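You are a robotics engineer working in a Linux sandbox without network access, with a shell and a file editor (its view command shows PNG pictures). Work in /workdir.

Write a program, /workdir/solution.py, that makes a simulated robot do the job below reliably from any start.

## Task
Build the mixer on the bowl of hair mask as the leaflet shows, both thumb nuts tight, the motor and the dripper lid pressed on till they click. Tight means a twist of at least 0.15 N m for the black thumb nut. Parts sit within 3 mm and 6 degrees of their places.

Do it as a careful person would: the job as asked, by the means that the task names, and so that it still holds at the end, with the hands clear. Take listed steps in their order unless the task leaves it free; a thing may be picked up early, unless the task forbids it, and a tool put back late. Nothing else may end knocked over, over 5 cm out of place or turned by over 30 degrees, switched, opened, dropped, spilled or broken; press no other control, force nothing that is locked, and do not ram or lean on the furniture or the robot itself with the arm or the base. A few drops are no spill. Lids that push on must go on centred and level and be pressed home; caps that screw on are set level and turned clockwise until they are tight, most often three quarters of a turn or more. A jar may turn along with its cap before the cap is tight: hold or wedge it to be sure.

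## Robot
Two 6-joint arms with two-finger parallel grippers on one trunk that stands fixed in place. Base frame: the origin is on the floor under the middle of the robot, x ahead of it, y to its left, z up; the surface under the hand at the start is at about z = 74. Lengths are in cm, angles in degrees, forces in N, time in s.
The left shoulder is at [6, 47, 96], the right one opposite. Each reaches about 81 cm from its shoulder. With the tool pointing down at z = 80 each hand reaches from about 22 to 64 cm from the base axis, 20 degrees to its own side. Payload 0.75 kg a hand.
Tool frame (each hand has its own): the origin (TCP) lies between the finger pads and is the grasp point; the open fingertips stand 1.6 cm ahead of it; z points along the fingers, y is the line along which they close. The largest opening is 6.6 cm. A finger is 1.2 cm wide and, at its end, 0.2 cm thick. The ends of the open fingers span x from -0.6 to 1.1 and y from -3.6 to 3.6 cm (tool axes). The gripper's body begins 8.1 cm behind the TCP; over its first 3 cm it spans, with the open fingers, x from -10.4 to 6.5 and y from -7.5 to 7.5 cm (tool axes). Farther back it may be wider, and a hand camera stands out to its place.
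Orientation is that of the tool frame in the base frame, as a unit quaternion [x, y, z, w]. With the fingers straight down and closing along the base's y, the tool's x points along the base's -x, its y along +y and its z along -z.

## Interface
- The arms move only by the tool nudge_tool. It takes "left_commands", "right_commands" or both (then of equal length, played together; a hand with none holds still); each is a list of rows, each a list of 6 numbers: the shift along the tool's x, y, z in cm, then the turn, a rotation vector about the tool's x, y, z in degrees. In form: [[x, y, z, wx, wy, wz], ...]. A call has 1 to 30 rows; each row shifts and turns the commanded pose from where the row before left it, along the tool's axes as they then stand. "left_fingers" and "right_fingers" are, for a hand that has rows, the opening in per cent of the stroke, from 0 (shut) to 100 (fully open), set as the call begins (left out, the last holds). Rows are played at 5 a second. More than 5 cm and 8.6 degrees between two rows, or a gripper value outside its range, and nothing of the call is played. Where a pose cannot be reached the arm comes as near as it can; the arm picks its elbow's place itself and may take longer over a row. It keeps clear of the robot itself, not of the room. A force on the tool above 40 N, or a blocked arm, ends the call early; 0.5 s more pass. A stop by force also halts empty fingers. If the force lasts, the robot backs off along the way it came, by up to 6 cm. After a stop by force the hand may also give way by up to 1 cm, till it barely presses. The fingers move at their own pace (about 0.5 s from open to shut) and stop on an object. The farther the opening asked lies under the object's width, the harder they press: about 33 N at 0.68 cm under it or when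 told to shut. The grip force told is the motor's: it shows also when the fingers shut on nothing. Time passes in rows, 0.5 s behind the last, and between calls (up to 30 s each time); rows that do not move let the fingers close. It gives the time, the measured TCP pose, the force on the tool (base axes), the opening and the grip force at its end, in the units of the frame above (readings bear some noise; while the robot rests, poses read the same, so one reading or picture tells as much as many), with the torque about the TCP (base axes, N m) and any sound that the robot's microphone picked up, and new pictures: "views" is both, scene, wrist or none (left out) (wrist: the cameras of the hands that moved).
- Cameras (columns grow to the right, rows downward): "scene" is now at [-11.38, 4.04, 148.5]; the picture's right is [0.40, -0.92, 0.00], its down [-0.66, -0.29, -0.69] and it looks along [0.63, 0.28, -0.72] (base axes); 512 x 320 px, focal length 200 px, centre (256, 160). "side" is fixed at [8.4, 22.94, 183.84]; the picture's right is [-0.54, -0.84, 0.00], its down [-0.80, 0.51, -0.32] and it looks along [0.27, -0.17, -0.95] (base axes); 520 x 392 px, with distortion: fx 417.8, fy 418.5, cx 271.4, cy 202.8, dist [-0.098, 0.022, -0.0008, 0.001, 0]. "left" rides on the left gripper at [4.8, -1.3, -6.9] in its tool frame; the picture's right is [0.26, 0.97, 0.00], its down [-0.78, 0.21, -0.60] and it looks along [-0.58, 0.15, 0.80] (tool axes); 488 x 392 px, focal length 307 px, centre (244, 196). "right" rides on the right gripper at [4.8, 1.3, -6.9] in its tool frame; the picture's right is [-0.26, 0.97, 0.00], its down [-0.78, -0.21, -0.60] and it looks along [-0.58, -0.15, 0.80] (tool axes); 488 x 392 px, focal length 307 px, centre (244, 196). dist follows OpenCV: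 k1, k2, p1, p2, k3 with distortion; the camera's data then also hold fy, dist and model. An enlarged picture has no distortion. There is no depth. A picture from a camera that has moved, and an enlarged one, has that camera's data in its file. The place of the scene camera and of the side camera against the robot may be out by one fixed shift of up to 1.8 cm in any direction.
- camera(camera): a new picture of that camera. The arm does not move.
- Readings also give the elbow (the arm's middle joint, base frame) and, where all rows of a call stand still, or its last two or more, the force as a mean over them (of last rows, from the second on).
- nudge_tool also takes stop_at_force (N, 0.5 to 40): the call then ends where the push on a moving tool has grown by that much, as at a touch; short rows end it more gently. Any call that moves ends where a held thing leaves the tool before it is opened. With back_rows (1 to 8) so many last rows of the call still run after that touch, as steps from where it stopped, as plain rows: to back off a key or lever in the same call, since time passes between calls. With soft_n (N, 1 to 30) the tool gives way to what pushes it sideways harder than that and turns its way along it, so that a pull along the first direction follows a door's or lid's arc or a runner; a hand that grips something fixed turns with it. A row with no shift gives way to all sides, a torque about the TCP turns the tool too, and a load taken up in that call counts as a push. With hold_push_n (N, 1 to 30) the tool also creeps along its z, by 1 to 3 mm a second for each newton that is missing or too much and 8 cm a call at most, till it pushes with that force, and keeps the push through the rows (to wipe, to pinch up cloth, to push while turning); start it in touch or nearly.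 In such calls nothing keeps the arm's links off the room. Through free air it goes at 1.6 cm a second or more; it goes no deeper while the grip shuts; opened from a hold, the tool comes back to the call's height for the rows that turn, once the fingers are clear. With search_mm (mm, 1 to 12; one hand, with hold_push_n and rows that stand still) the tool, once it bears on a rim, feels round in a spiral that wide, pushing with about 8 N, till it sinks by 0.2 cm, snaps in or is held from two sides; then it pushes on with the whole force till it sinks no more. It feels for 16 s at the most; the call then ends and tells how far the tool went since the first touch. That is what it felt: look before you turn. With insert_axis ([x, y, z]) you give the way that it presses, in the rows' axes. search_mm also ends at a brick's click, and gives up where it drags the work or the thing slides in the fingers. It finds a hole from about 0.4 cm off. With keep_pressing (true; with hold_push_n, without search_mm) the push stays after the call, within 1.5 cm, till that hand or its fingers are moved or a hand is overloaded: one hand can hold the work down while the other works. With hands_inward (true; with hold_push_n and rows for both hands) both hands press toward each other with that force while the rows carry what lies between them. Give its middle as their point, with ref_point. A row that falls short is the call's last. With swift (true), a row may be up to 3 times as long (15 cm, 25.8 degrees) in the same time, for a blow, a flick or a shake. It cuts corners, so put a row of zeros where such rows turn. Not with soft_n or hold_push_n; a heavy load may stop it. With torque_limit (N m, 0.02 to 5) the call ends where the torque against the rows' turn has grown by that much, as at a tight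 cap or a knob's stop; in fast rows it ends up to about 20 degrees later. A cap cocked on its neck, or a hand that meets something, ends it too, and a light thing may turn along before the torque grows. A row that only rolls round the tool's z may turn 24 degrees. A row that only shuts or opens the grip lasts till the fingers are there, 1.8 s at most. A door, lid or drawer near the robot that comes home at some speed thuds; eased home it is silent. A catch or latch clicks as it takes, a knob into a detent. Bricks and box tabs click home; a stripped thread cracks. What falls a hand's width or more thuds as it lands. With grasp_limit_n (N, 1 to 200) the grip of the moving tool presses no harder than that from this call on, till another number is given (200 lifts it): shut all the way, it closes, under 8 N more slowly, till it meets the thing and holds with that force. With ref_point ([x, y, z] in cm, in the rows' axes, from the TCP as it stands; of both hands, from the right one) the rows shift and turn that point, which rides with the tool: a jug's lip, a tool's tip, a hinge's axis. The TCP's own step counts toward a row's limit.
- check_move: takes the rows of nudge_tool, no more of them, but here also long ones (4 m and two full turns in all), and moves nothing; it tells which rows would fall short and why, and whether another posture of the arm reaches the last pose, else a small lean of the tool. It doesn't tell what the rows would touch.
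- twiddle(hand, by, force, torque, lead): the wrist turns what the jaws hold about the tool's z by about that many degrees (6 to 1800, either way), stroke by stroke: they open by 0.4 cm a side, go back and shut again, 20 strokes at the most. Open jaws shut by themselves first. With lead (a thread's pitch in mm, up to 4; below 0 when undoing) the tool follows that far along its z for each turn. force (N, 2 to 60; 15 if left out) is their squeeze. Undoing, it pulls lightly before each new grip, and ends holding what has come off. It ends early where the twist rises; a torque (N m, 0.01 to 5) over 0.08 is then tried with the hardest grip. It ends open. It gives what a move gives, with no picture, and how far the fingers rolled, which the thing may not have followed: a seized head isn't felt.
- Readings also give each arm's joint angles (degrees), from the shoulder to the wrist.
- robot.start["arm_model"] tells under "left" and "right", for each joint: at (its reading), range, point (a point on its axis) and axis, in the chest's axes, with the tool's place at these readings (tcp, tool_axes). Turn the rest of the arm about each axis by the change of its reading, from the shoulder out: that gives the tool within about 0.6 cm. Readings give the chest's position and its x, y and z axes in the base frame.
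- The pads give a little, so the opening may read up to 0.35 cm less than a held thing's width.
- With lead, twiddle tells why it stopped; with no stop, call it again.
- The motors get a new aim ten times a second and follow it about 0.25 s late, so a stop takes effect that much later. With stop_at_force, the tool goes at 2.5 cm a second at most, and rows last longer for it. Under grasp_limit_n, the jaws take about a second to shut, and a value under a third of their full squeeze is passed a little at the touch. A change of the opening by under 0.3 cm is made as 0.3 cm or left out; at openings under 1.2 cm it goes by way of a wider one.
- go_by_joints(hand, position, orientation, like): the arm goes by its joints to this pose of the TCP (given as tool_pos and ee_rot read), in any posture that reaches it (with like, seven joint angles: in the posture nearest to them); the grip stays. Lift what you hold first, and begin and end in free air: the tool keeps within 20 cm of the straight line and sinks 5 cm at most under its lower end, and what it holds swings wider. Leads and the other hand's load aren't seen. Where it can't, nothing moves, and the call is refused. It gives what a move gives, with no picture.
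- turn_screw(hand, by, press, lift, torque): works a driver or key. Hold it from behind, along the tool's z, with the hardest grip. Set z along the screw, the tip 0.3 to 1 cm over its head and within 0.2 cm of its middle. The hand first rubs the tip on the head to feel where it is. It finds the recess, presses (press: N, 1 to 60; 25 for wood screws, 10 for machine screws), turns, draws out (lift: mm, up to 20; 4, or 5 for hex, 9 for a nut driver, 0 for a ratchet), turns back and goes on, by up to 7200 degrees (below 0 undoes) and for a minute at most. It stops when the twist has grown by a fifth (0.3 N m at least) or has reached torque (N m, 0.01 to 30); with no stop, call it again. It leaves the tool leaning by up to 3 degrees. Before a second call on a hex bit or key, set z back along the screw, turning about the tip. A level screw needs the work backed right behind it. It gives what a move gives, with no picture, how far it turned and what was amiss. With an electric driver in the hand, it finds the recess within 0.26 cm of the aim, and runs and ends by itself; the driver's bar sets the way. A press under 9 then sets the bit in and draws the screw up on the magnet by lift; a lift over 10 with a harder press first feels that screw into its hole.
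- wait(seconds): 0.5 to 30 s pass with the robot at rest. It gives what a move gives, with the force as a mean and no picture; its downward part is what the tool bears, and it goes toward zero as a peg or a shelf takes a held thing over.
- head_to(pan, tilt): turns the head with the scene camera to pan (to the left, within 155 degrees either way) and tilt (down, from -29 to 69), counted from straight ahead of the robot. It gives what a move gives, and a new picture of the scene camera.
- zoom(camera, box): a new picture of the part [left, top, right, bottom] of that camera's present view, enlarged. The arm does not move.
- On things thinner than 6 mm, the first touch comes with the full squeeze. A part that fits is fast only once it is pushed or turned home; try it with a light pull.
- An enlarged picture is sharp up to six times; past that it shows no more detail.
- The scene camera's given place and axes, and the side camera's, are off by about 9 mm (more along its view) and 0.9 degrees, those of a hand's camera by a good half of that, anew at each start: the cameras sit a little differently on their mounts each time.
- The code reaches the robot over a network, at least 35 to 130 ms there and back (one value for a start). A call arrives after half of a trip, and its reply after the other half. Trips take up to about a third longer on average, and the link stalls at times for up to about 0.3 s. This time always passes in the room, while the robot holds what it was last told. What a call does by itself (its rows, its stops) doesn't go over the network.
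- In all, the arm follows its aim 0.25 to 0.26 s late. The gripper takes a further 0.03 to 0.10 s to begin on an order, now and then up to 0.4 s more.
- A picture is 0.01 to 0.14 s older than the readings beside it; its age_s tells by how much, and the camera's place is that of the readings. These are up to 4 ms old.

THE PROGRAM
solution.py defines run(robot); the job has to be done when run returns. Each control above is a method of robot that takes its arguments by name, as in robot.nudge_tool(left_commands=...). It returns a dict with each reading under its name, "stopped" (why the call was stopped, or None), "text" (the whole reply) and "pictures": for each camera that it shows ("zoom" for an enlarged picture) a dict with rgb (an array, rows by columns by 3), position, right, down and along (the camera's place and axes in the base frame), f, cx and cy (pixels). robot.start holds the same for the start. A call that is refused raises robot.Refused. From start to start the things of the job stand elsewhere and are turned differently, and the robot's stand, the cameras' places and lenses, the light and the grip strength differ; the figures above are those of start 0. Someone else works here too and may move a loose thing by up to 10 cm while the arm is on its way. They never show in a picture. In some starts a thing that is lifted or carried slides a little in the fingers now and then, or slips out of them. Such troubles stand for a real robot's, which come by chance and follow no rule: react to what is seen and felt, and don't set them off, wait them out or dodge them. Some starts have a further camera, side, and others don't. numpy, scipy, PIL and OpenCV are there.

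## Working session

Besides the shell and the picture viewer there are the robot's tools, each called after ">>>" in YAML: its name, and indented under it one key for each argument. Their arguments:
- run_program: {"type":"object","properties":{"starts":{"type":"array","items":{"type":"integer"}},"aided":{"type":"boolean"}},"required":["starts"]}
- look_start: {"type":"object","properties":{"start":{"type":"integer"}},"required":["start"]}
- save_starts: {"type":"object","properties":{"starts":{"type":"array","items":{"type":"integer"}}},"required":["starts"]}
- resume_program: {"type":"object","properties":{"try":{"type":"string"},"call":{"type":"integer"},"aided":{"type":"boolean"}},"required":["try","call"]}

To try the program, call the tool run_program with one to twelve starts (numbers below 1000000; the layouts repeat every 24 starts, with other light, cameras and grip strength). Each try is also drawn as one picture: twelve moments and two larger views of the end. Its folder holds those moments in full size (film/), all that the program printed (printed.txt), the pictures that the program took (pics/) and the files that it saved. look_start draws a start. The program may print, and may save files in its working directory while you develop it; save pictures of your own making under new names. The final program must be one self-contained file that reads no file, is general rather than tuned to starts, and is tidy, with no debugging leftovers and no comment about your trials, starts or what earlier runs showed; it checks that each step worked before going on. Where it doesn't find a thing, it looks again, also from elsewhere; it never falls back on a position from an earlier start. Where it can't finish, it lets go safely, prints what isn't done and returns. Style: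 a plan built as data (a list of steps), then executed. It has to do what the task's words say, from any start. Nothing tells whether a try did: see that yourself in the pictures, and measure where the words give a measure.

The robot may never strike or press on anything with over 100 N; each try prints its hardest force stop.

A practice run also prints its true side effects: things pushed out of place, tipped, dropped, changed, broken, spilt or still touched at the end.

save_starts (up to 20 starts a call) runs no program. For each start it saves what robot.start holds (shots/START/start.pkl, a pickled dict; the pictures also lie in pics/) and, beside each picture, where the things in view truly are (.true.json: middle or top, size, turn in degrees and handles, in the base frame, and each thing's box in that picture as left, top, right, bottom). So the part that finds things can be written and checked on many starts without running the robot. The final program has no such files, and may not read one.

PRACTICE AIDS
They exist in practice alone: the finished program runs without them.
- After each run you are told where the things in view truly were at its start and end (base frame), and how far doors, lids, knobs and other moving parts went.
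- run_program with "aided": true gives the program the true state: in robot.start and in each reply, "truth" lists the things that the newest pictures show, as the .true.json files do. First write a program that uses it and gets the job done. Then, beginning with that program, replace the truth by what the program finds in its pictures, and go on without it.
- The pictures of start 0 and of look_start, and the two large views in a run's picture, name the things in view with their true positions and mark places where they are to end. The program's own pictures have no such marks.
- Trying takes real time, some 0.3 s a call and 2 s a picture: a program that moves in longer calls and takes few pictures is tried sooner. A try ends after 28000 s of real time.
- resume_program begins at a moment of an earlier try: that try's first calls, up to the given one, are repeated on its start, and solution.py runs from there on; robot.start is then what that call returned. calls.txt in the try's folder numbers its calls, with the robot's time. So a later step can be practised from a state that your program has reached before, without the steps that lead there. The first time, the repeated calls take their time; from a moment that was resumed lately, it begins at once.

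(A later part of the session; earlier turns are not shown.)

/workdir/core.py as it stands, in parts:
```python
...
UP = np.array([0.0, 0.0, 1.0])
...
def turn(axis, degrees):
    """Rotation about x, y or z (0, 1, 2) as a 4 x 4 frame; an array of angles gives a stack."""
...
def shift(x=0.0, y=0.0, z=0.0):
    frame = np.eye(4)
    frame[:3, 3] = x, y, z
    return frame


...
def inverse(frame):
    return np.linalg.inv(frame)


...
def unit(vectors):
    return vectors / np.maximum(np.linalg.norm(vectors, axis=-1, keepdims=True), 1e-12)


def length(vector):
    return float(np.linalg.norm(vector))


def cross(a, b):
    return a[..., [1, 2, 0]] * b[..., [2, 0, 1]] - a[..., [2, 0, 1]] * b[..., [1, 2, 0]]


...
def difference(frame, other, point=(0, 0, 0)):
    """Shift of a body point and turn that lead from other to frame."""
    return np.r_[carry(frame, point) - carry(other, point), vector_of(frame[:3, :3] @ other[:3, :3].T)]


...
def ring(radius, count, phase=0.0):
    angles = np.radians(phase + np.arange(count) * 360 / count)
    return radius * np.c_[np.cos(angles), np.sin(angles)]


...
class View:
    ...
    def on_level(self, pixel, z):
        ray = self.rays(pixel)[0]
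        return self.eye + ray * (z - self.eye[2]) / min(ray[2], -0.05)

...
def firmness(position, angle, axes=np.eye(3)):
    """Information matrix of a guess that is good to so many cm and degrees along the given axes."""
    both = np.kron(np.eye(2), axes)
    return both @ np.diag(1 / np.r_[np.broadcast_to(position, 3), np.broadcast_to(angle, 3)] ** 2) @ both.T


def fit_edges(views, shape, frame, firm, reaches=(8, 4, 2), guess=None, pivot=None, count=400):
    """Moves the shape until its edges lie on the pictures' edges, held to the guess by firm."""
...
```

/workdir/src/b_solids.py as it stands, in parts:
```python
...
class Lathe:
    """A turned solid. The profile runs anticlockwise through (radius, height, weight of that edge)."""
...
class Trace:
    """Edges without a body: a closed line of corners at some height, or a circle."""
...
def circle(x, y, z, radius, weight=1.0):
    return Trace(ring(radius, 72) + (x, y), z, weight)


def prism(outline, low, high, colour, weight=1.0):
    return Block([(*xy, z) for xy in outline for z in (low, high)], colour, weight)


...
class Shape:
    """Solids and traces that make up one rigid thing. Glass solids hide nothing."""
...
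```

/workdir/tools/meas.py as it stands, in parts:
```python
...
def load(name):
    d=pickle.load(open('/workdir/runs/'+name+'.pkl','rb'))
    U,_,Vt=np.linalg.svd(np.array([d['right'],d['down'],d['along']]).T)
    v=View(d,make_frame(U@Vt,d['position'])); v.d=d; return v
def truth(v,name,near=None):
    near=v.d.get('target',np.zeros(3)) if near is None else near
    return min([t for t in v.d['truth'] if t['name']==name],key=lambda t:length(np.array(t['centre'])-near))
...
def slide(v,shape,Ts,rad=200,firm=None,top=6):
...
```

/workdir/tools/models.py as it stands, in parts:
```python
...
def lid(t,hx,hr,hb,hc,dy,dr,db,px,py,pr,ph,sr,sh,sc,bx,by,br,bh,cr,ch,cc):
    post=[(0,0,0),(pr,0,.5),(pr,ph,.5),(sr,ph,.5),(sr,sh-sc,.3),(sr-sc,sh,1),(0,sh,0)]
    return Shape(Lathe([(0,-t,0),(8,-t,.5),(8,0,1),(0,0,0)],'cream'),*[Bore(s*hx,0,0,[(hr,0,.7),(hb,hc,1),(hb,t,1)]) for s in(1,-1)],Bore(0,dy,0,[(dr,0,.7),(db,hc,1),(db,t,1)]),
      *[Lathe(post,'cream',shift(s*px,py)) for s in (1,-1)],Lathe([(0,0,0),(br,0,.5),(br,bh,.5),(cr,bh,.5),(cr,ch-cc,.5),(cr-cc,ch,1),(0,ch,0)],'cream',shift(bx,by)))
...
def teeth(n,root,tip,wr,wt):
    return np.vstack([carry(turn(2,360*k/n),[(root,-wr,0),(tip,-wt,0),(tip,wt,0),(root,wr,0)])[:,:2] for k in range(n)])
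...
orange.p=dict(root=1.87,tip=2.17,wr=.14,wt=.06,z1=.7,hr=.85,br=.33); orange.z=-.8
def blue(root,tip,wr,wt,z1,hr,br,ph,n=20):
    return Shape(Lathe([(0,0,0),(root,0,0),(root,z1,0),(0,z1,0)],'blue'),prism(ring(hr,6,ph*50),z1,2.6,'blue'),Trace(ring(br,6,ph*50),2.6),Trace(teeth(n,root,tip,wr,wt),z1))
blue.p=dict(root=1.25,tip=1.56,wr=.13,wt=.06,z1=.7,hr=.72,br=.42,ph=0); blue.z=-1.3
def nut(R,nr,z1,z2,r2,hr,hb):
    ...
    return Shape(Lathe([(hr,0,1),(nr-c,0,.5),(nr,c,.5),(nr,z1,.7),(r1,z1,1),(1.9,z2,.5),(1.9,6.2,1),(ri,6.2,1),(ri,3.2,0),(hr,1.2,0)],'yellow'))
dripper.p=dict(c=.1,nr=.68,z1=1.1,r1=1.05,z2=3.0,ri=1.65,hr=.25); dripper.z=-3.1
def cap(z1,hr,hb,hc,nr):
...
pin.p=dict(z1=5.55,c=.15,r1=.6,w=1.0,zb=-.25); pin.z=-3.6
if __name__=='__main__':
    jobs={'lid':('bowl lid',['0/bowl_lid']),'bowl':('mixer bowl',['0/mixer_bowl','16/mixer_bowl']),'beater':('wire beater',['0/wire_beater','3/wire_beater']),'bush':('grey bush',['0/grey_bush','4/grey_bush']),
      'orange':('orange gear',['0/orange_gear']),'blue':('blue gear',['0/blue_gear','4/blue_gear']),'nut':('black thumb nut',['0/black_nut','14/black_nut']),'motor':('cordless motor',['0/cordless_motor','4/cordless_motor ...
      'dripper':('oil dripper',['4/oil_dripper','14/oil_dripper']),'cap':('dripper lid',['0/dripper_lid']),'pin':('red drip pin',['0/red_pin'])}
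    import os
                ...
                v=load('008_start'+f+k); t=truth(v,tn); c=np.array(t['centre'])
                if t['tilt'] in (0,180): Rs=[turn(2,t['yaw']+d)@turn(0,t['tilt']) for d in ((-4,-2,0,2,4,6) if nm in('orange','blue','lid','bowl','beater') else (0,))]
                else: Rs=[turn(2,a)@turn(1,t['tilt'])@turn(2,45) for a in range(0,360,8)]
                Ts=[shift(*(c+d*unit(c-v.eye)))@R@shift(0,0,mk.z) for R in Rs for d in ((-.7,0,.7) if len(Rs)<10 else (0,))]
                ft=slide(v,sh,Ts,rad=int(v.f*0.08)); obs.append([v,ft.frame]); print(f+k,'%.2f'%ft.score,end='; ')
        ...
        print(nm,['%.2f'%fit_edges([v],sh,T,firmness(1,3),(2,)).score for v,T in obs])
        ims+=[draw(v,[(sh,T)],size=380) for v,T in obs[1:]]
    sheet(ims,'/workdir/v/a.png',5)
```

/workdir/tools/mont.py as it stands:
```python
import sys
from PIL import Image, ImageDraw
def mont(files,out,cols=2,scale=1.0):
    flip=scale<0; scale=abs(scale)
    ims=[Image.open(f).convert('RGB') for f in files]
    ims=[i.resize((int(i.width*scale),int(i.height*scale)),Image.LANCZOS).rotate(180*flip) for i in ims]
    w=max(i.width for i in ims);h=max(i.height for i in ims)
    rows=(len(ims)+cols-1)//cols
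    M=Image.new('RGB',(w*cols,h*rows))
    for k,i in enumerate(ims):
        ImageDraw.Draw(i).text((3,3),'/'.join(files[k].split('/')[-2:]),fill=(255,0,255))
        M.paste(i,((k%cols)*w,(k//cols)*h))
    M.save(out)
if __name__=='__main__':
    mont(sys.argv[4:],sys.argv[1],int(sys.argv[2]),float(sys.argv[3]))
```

View /workdir/v/a.png

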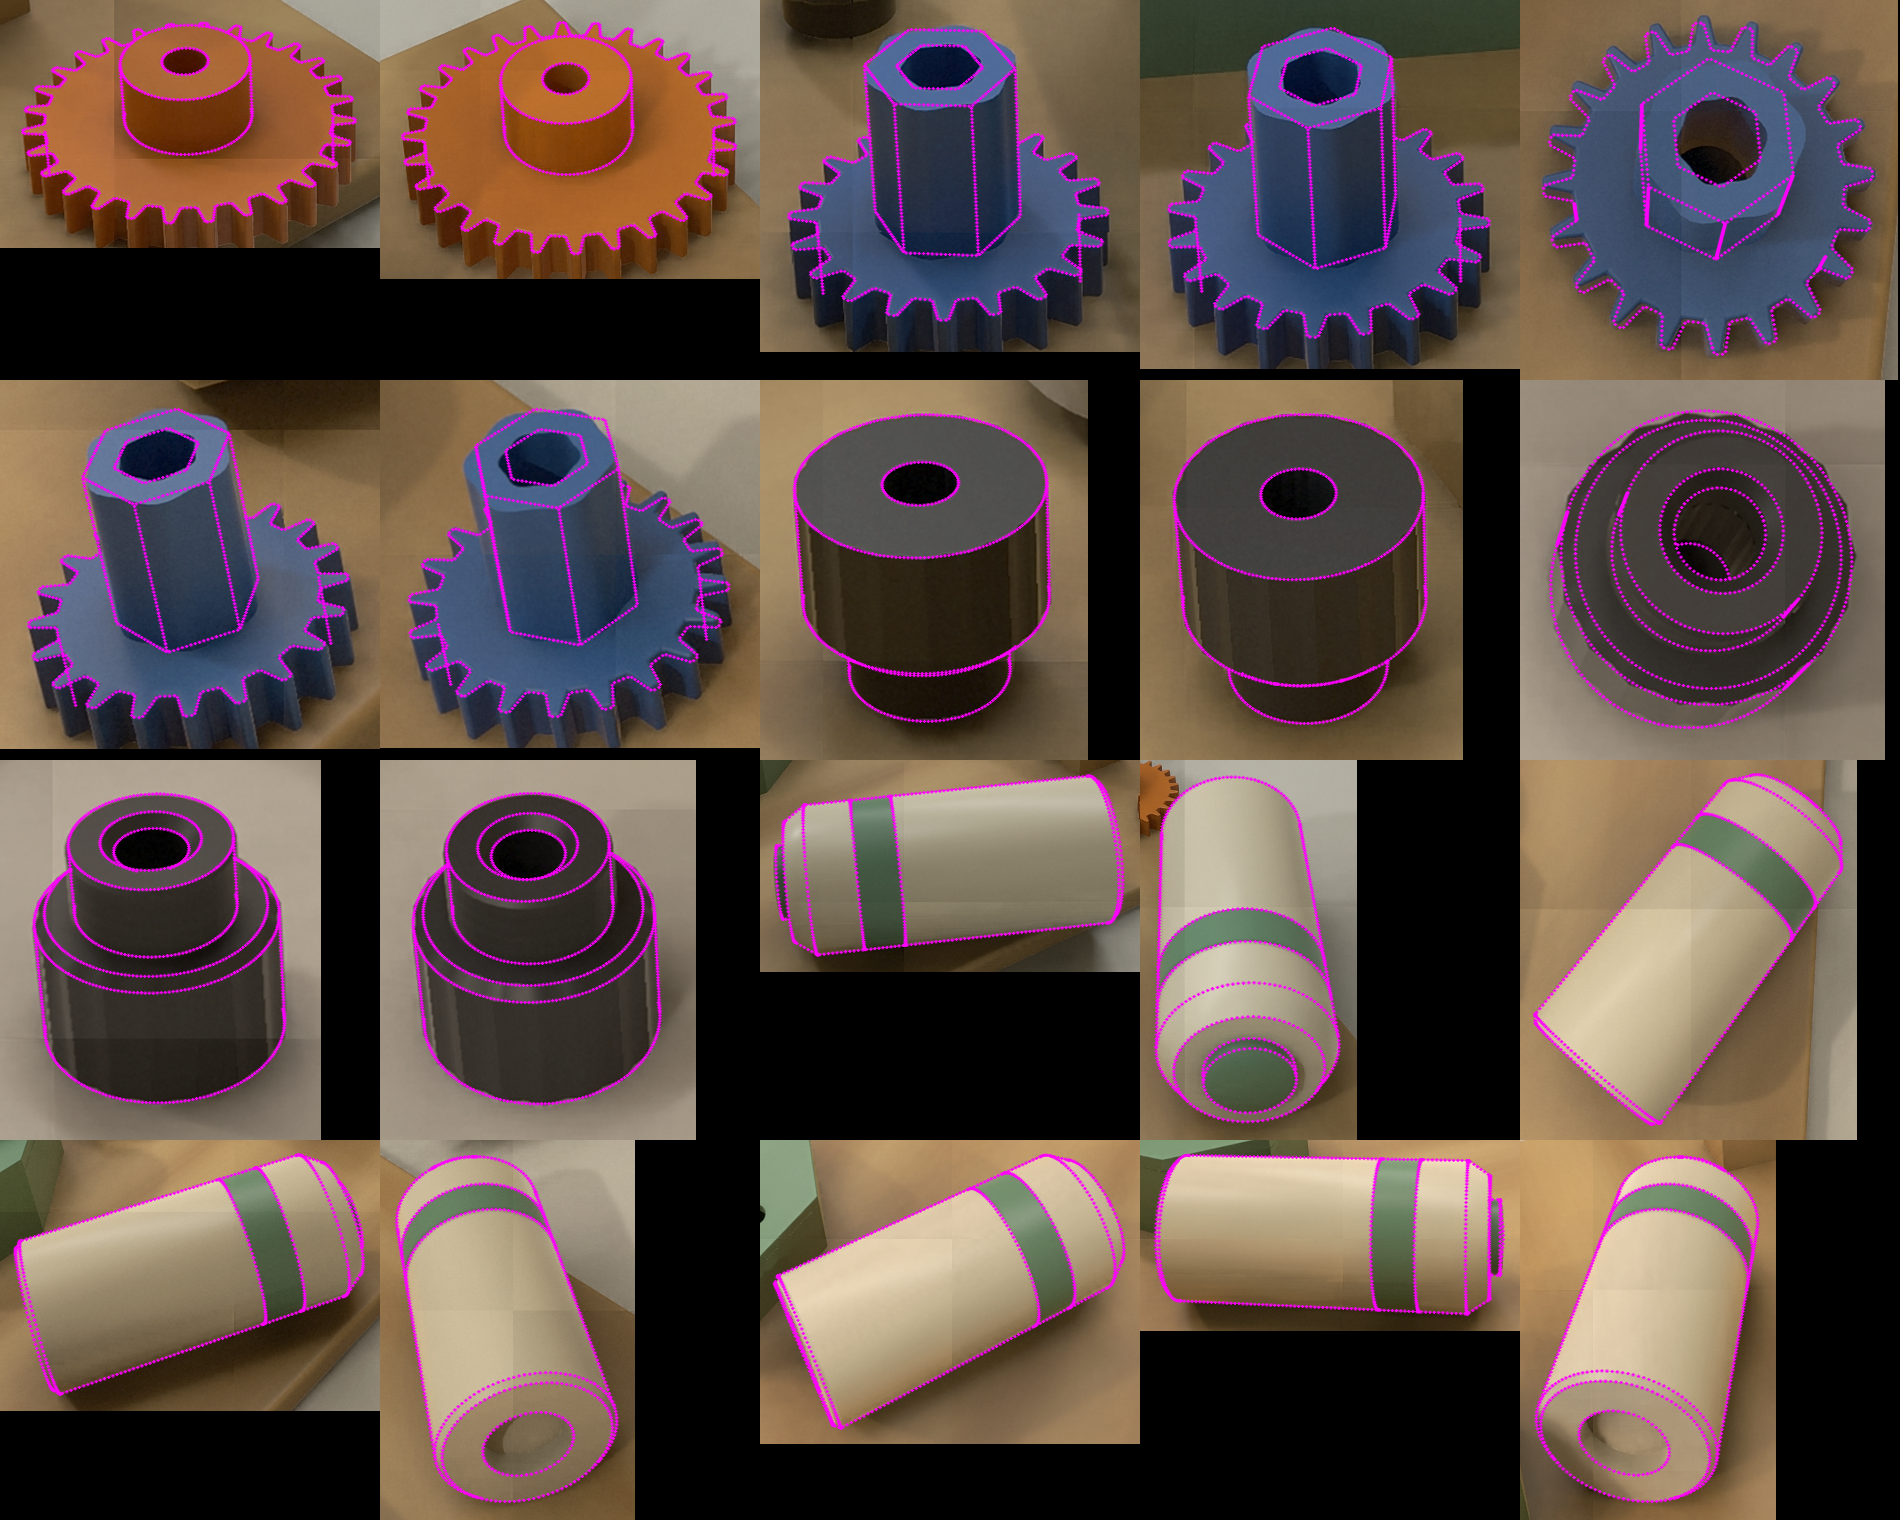

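```bash
cd /workdir; python3 - <<'E'
import re
s=open('tools/models.py').read()
s=s.replace("""    return Shape(Lathe([(0,0,0),(root,0,0),(root,z1,0),(0,z1,0)],'blue'),prism(ring(hr,6,ph*50),z1,2.6,'blue'),Trace(ring(br,6,ph*50),2.6),Trace(teeth(n,root,tip,wr,wt),z1))
blue.p=dict(root=1.25,tip=1.56,wr=.13,wt=.06,z1=.7,hr=.72,br=.42,ph=0)""","""    return Shape(Lathe([(br,0,0),(root,0,0),(root,z1,0),(hr,z1,.5),(hr,2.6,1),(br,2.6,1)],'blue'),Trace(teeth(n,root,tip,wr,wt),z1))
blue.p=dict(root=1.28,tip=1.56,wr=.11,wt=.045,z1=.75,hr=.73,br=.40)""").replace("def blue(root,tip,wr,wt,z1,hr,br,ph,n=20)","def blue(root,tip,wr,wt,z1,hr,br,n=20)")
s=s.replace("size=380","size=260").replace("'cap':('dripper lid',['0/dripper_lid'])","'cap':('dripper lid',['0/dripper_lid','6/dripper_lid'])")
open('tools/models.py','w').write(s)
E
python3 tools/models.py blue dripper cap pin; python3 tools/mont.py v/b.png 3 -0.5 runs/008_start0/gear_cover{0,1,2}.png runs/008_start4/gear_cover{0,1,2}.png
```

```text
0/blue_gear0 0.53; 0/blue_gear1 0.41; 0/blue_gear2 0.28; 4/blue_gear0 0.15; 4/blue_gear1 0.28; 4/blue_gear2 0.31; root=1.283(0) wr=0.111(0) wt=0.049(0) z1=0.869(1) hr=0.695(0) br=0.367(0)
blue ['0.57', '0.56', '0.53', '0.57', '0.55', '0.54']
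4/oil_dripper0 0.69; 4/oil_dripper1 0.62; 4/oil_dripper2 0.59; 14/oil_dripper0 0.48; 14/oil_dripper1 0.67; 14/oil_dripper2 0.57; c=0.149(2) nr=0.693(1) z1=1.195(1) r1=1.091(1) z2=2.997(1) ri=1.695(1) hr=0.292(4)
dripper ['0.80', '0.80', '0.76', '0.50', '0.77', '0.83']
0/dripper_lid0 0.87; 0/dripper_lid1 0.18; 0/dripper_lid2 0.81; 6/dripper_lid0 0.76; 6/dripper_lid1 0.86; 6/dripper_lid2 0.69; z1=0.494(1) hr=0.485(0) hb=0.282(0) hc=0.200(2) nr=1.434(4)
cap ['0.91', '0.18', '0.87', '0.80', '0.89', '0.78']
0/red_pin0 0.39; 0/red_pin1 0.28; 0/red_pin2 0.39; z1=5.515(4) c=0.157(3) r1=0.604(2) w=1.102(1) zb=-0.380(17)
pin ['0.69', '0.80', '0.72']
```

View /workdir/v/a.png

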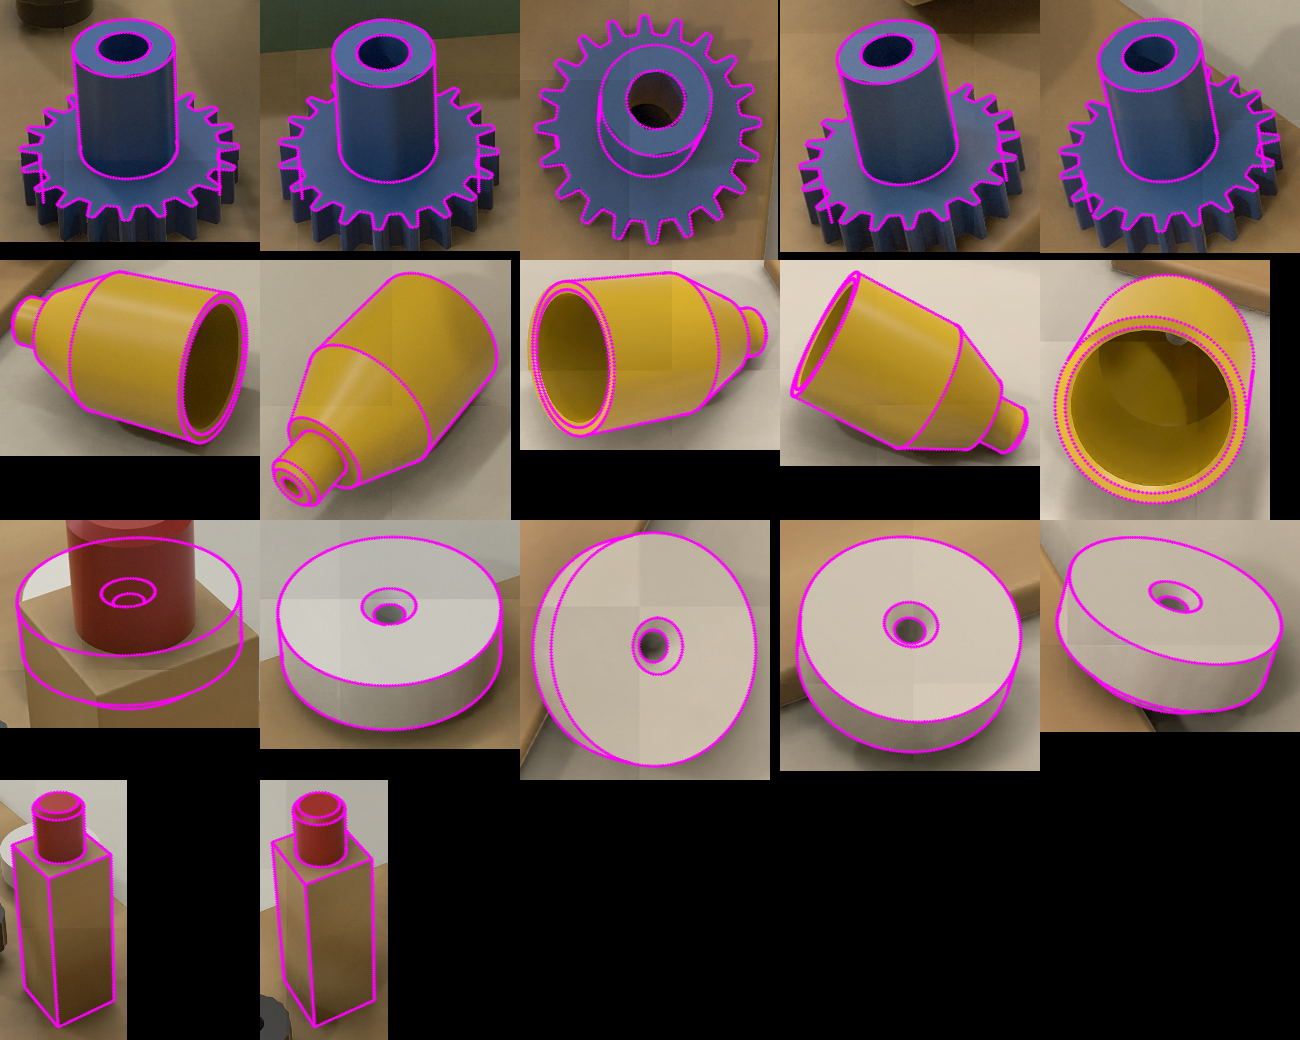

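View /workdir/v/b.png

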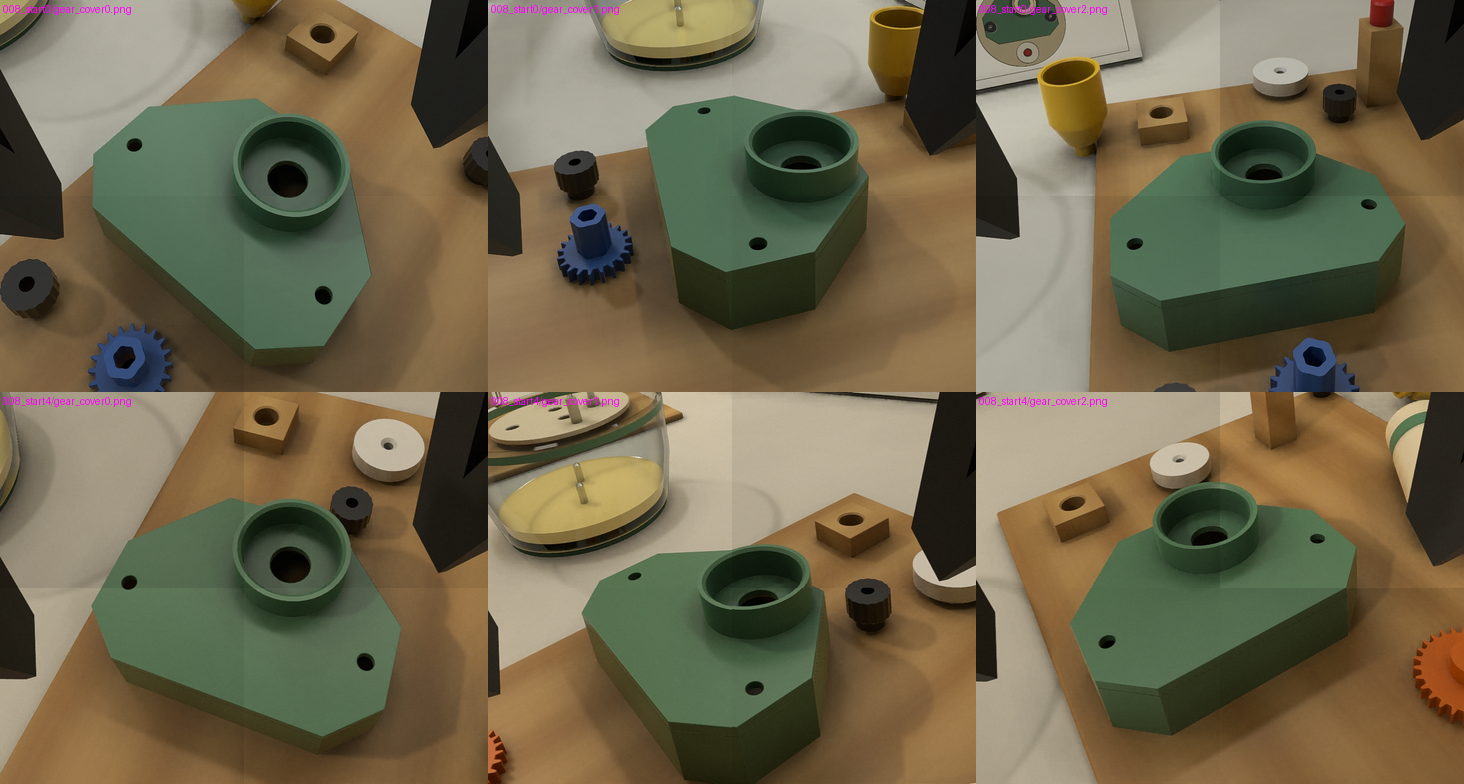

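```bash
cd /workdir; cat > /tmp/c.py <<'E'
import sys; sys.path.insert(0,'/workdir/tools')
from meas import *
v=load('008_start0/gear_cover2'); t=truth(v,'gear cover'); print(t)
pts=[(1163,300),(1112,275),(1110,215),(1182,155),(1372,175),(1403,225),(1381,262),(1135,244),(1369,204)]
P=np.array([v.on_level(((488-(x-976))*2,(392-y)*2),74.8+3.3) for x,y in pts])
m=(P[7]+P[8])/2; x=unit(P[8]-P[7]); R=np.array([x,cross(UP,x),UP]); k=11/length(P[8]-P[7])
print(k,(P-m)@R.T*k, np.degrees(np.arctan2(x[1],x[0])))
print((v.on_level(((488-(1263-976))*2,(392-151)*2),74.8+4.8)-m)@R.T*k)
E
python3 /tmp/c.py
```

```text
{'name': 'gear cover', 'centre': [45.4, -6.2, 77.2], 'size': [13.2, 9.4, 4.8], 'yaw': -92.0, 'tilt': 0, 'foot_top_z': [74.8, 79.6]}
1.067480395957591 [[-4.356 -3.317  0.   ]
 [-6.507 -1.558  0.   ]
 [-6.712  2.145  0.   ]
 [-2.923  5.819  0.   ]
 [ 6.296  1.873  0.   ]
 [ 6.517 -1.59   0.   ]
 [ 4.868 -3.349  0.   ]
 [-5.5   -0.     0.   ]
 [ 5.5   -0.     0.   ]] -100.16942918336632
[1.141 3.114 1.601]
```

```bash
cd /workdir; python3 - <<'E'
s=open('tools/models.py').read()
s=s.replace("if __name__==","""def cover(a,y1,w,y2,y3,b,y4,b2,h,hy,hr,cx,cy,ro,ri,rh,cz):
    return Shape(prism([(-a,y1),(a,y1),(w,y2),(w,y3),(b2,y4),(-b,y4),(-w,y3),(-w,y2)],0,h,'green'),
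       Lathe([(ri,h,0),(ro,h,.5),(ro,4.8,1),(ri,4.8,1)],'green',shift(cx,cy)),circle(cx,cy,h,rh),circle(cx,cy,h,ri,.5),circle(5.5,hy,h,hr),circle(-5.5,hy,h,hr))
cover.p=dict(a=4.6,y1=-3.0,w=6.6,y2=-1.2,y3=2.4,b=2.9,y4=6.2,b2=3.2,h=3.3,hy=.4,hr=.36,cx=1.2,cy=3.72,ro=2.6,ri=2.28,rh=.95,cz=0); cover.z=-2.4; cover.y=-1.7
if __name__==""")
s=s.replace("jobs={","jobs={'cover':('gear cover',['0/gear_cover','4/gear_cover']),").replace("'bowl','beater') else","'bowl','beater','cover') else").replace("shift(0,0,mk.z)","shift(0,getattr(mk,'y',0),mk.z)").replace("fixed={","fixed={'cover':['hy','cz'],")
s=s.replace("ri=1.65,hr=.25","ri=1.6,hr=.25").replace("size=260","size=int(os.environ.get('SZ',260))").replace("'/workdir/v/a.png',5","'/workdir/v/a.png',int(os.environ.get('COLS',5))")
open('tools/models.py','w').write(s)
E
SZ=480 COLS=3 python3 tools/models.py cover
```

```text
0/gear_cover0 0.56; 0/gear_cover1 0.48; 0/gear_cover2 0.53; 4/gear_cover0 0.54; 4/gear_cover1 0.49; 4/gear_cover2 0.50; a=4.619(3) y1=-3.009(2) w=6.628(2) y2=-1.215(3) y3=2.389(4) b=2.798(8) y4=6.436(5) b2=2.814(6) h=3.260(1) hr=0.361(1) cx=1.218(1) cy=3.727(3) ro=2.588(1) ri=2.253(1) rh=0.960(1)
cover ['0.64', '0.61', '0.60', '0.61', '0.56', '0.57']
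```

View /workdir/v/a.png

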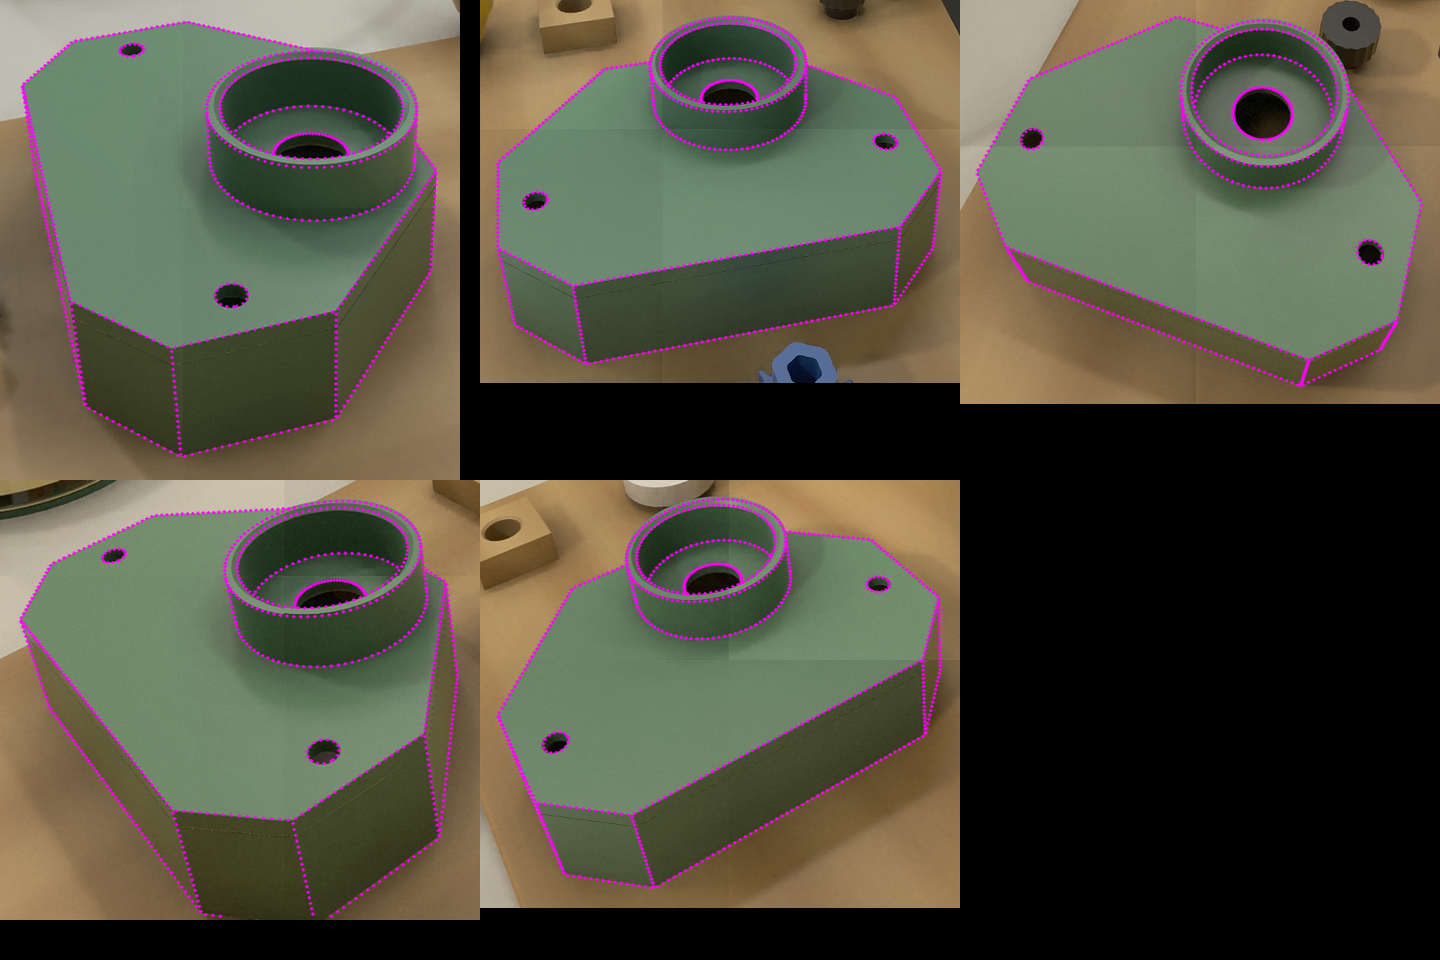

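```bash
cd /workdir; ls runs/007_start0 | tr '\n' ' ' | cut -c1-900; python3 tools/mont.py v/b.png 3 -1 runs/007_start0/fl{100,70,40,15,0}.png runs/007_start4/fl40.png
```

```text
calls.txt film film.png fl0.pkl fl0.png fl100.pkl fl100.png fl15.pkl fl15.png fl40.pkl fl40.png fl70.pkl fl70.png fr0.pkl fr0.png fr100.pkl fr100.png fr15.pkl fr15.png fr40.pkl fr40.png fr70.pkl fr70.png lid00.pkl lid00.png lid01.pkl lid01.png lid02.pkl lid02.png lid03.pkl lid03.png lid04.pkl lid04.png lid05.pkl lid05.png lid06.pkl lid06.png lid07.pkl lid07.png lid08.pkl lid08.png lid09.pkl lid09.png lid10.pkl lid10.png lid11.pkl lid11.png lid12.pkl lid12.png lid13.pkl lid13.png lid14.pkl lid14.png lid15.pkl lid15.png lid16.pkl lid16.png lid17.pkl lid17.png lid18.pkl lid18.png lid19.pkl lid19.png lid20.pkl lid20.png lid21.pkl lid21.png lid22.pkl lid22.png lid23.pkl lid23.png log.pkl pics printed.txt solution.py 
```

View /workdir/v/b.png

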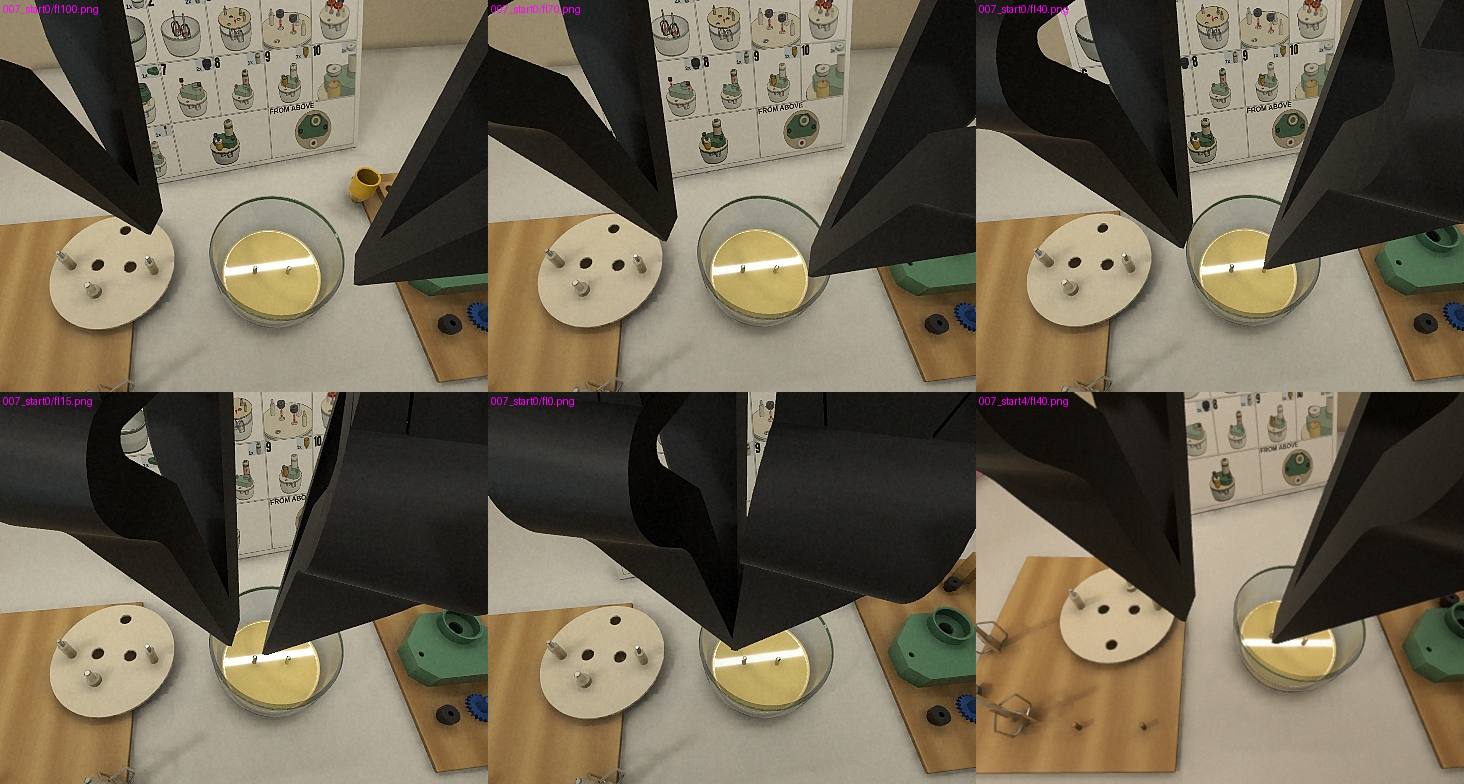

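```bash
cd /workdir; cat > tools/hid1.py <<'E'
import sys; sys.path.insert(0,'/workdir/tools')
from models import *
P=dict(lid.p); P.update(t=.45,py=.4,ph=2.82,sh=4.13,sc=.1,bx=1.2,by=3.72,bh=.9,cr=.4,ch=3.24,cc=.1)
sh=lid(**P); out={}
for s in (0,4,7):
    out[s]=[]
    for k in range(24):
        try: v=load('007_start%d/lid%02d'%(s,k))
        except Exception as e: continue
        t=truth(v,'bowl lid'); c=np.array(t['centre'])
        T0=shift(*c)@turn(2,t['yaw'])@shift(0,0,4.13-2.7-2.7+1.27-0.0)
        T0[2,3]=t['foot_top_z'][1]-4.13
        Ts=[shift(*(d*unit(c-v.eye)))@T0@turn(2,a) for d in (-.7,0,.7) for a in (-4,0,4)]
        ft=slide(v,sh,Ts,rad=40,firm=firmness(2,8))
        ft=fit_edges([v],sh,ft.frame,firmness(2,8),(2,1.5),count=800)
        st=v.d['state']
        out[s].append(dict(k=k,q=np.delete(st['left_joint angles'],2),cmd=v.d['cmd']['left'],pos=st['left_tool_pos'],rot=st['left_ee_rot'],cam=v.frame,obj=inverse(v.frame)@ft.frame,T0=T0,score=ft.score,spread=ft.spread,fit=ft.frame,force=st['left_force'],tq=st['left_ft_torque']))
        if s==0: print(s,k,'%.2f'%ft.score,out[s][-1]['q'].round(0),difference(ft.frame,T0).round(2),np.sqrt(np.diag(ft.spread)).round(2)[2:5],t['tilt'])
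pickle.dump(out,open('/workdir/v/hid.pkl','wb'))
E
time python3 tools/hid1.py; sed -n 1,60p runs/007_start0/solution.py
```

```text
0 0 0.56 [ 13.  -8. 130.  -0.  41.   4.] [ 0.02  0.04 -0.69 -0.03  1.02  2.38] [0.03 0.18 0.19] 0
0 1 0.62 [   4.   34.   65.   -2.   89. -115.] [-0.4   0.47 -0.44  2.55  1.12  3.24] [0.03 0.22 0.19] 0
0 2 0.66 [ 18.  10. 106.  -1.  56.  68.] [ 0.14  0.31 -0.39  0.79  0.21  2.78] [0.03 0.2  0.19] 0
0 3 0.65 [ 11.  22.  88.  -4.  79. -26.] [-0.2   0.42 -0.4   1.87  0.76  3.15] [0.02 0.21 0.2 ] 0
0 4 0.70 [ 12.  27.  68.   2. 102.   7.] [-0.33  0.7  -0.32  1.96  0.8   3.41] [0.04 0.32 0.29] 0
0 5 0.62 [ -2.  -2. 109.   5.  70. -52.] [-0.43  0.42 -0.88  0.91  1.68  2.92] [0.05 0.26 0.26] 0
0 6 0.57 [ 12.  -2. 129.   0.  34.   3.] [ 0.05 -0.18 -0.64 -0.23  1.13  2.22] [0.02 0.16 0.16] 0
0 7 0.60 [ 24.   3. 109.  -8.  64.  33.] [ 0.16  0.53 -0.34  0.87  0.04  3.05] [0.04 0.22 0.23] 0
0 8 0.66 [12. 18. 96.  1. 69. 15.] [-0.04  0.25 -0.42  1.26  0.71  3.03] [0.02 0.19 0.18] 0
0 9 0.54 [ -2.  -4. 120.  11.  55. -46.] [-0.31  0.03 -0.83  0.36  1.71  2.41] [0.04 0.22 0.22] 0
0 10 0.69 [11.  8. 94.  1. 82. -1.] [-0.25  0.7  -0.49  1.7   0.91  3.42] [0.04 0.28 0.28] 0
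0 11 0.58 [ 14.   6. 116.  -8.  51. -10.] [ 0.02  0.18 -0.54  0.62  0.63  2.8 ] [0.02 0.17 0.19] 0
0 12 0.55 [ 12.   4. 118.   0.  49.   2.] [-0.04  0.02 -0.58  0.32  0.97  2.66] [0.03 0.18 0.19] 0
0 13 0.60 [  -5.    7.   98.    5.   63. -132.] [-0.38  0.34 -0.84  0.99  1.53  3.07] [0.04 0.3  0.24] 0
0 14 0.69 [ 21.   5. 102.  -4.  56. 118.] [ 0.16  0.46 -0.38  0.66 -0.2   3.07] [0.04 0.3  0.26] 0
0 15 0.68 [  8.  12.  86.  -7.  86. -57.] [-0.26  0.79 -0.53  1.98  0.79  3.46] [0.04 0.31 0.3 ] 0
0 16 0.59 [  -4.    2.  111.    5.   53. -114.] [-0.34  0.2  -0.86  0.65  1.58  2.88] [0.04 0.24 0.22] 0
0 17 0.62 [   8.   55.   22.  -11.  118. -120.] [-0.26  0.52 -0.26  3.11  0.28  3.85] [0.04 0.26 0.27] 0
0 18 0.66 [11. 28. 75.  1. 92.  2.] [-0.26  0.46 -0.37  2.02  0.81  3.22] [0.03 0.26 0.22] 0
0 19 0.65 [17. 21. 93. -0. 66. 70.] [ 0.11  0.33 -0.35  1.22  0.03  2.93] [0.02 0.19 0.17] 0
0 20 0.60 [   1.   36.   56.   -0.   97. -119.] [-0.42  0.51 -0.51  2.52  1.24  3.07] [0.04 0.25 0.23] 0
0 21 0.68 [ 12.  19.  79.  -6.  94. -34.] [-0.29  0.82 -0.41  1.95  0.54  3.46] [0.04 0.31 0.28] 0
0 22 0.59 [  3.   7. 111.   2.  55. -67.] [-0.29  0.13 -0.73  0.88  1.51  2.79] [0.03 0.19 0.18] 0
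0 23 0.64 [  4.  22.  83.  -0.  84. -60.] [-0.38  0.45 -0.5   2.03  1.3   3.14] [0.03 0.24 0.21] 0
import sys,os,time
sys.path.insert(0,'/workdir')
from kin0 import *
def run(robot):
    t0=time.time(); print('wall',t0)
    b=B(robot); T=robot.start['truth']
    def thing(n): return [np.array(t['centre']) for t in T if t['name']==n][0]
    h='left'
    b.move('right',[30,-45,105],tool(0))
    b.move(h,[42,30,103],tool(-20))
    q=b.cmd[h].copy()
    for j in range(6):
        st=[0.15,0.25,0.25,0.3,0.3,0.3][j]
        for d in [4,1,1,-1,-1,-1,-1,-1,-1,-4,2,2,2,-2]:
            q[j]+=d*st; b.goq(h,q,still=2)
    print('wall',time.time()-t0)
    c=thing('bowl lid'); c[2]=76
    rng=np.random.default_rng(1); k=0
    while k<24:
        dist=rng.uniform(23,34); tilt=rng.uniform(-30,20); roll=rng.uniform(-150,150)*(k%3>0); daz=rng.uniform(-60,60)*(k%2)
        if view(b,h,c,dist,tilt,roll,-0.2,daz) is None: continue
        b.pic(h,'lid%02d'%k); k+=1
    b.move(h,[36,25,108],tool(-20))
    for f in (100,70,40,15,0):
        b.goq(h,b.cmd[h],f=f,still=4); b.pic(h,'fl%d'%f)
        b.goq('right',b.cmd['right'],f=f,still=4); b.pic('right','fr%d'%f)
    pickle.dump(b.log,open('log.pkl','wb'))
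    print('wall',time.time()-t0)
real	0m18.534s
user	0m17.693s
sys	0m0.917s
```

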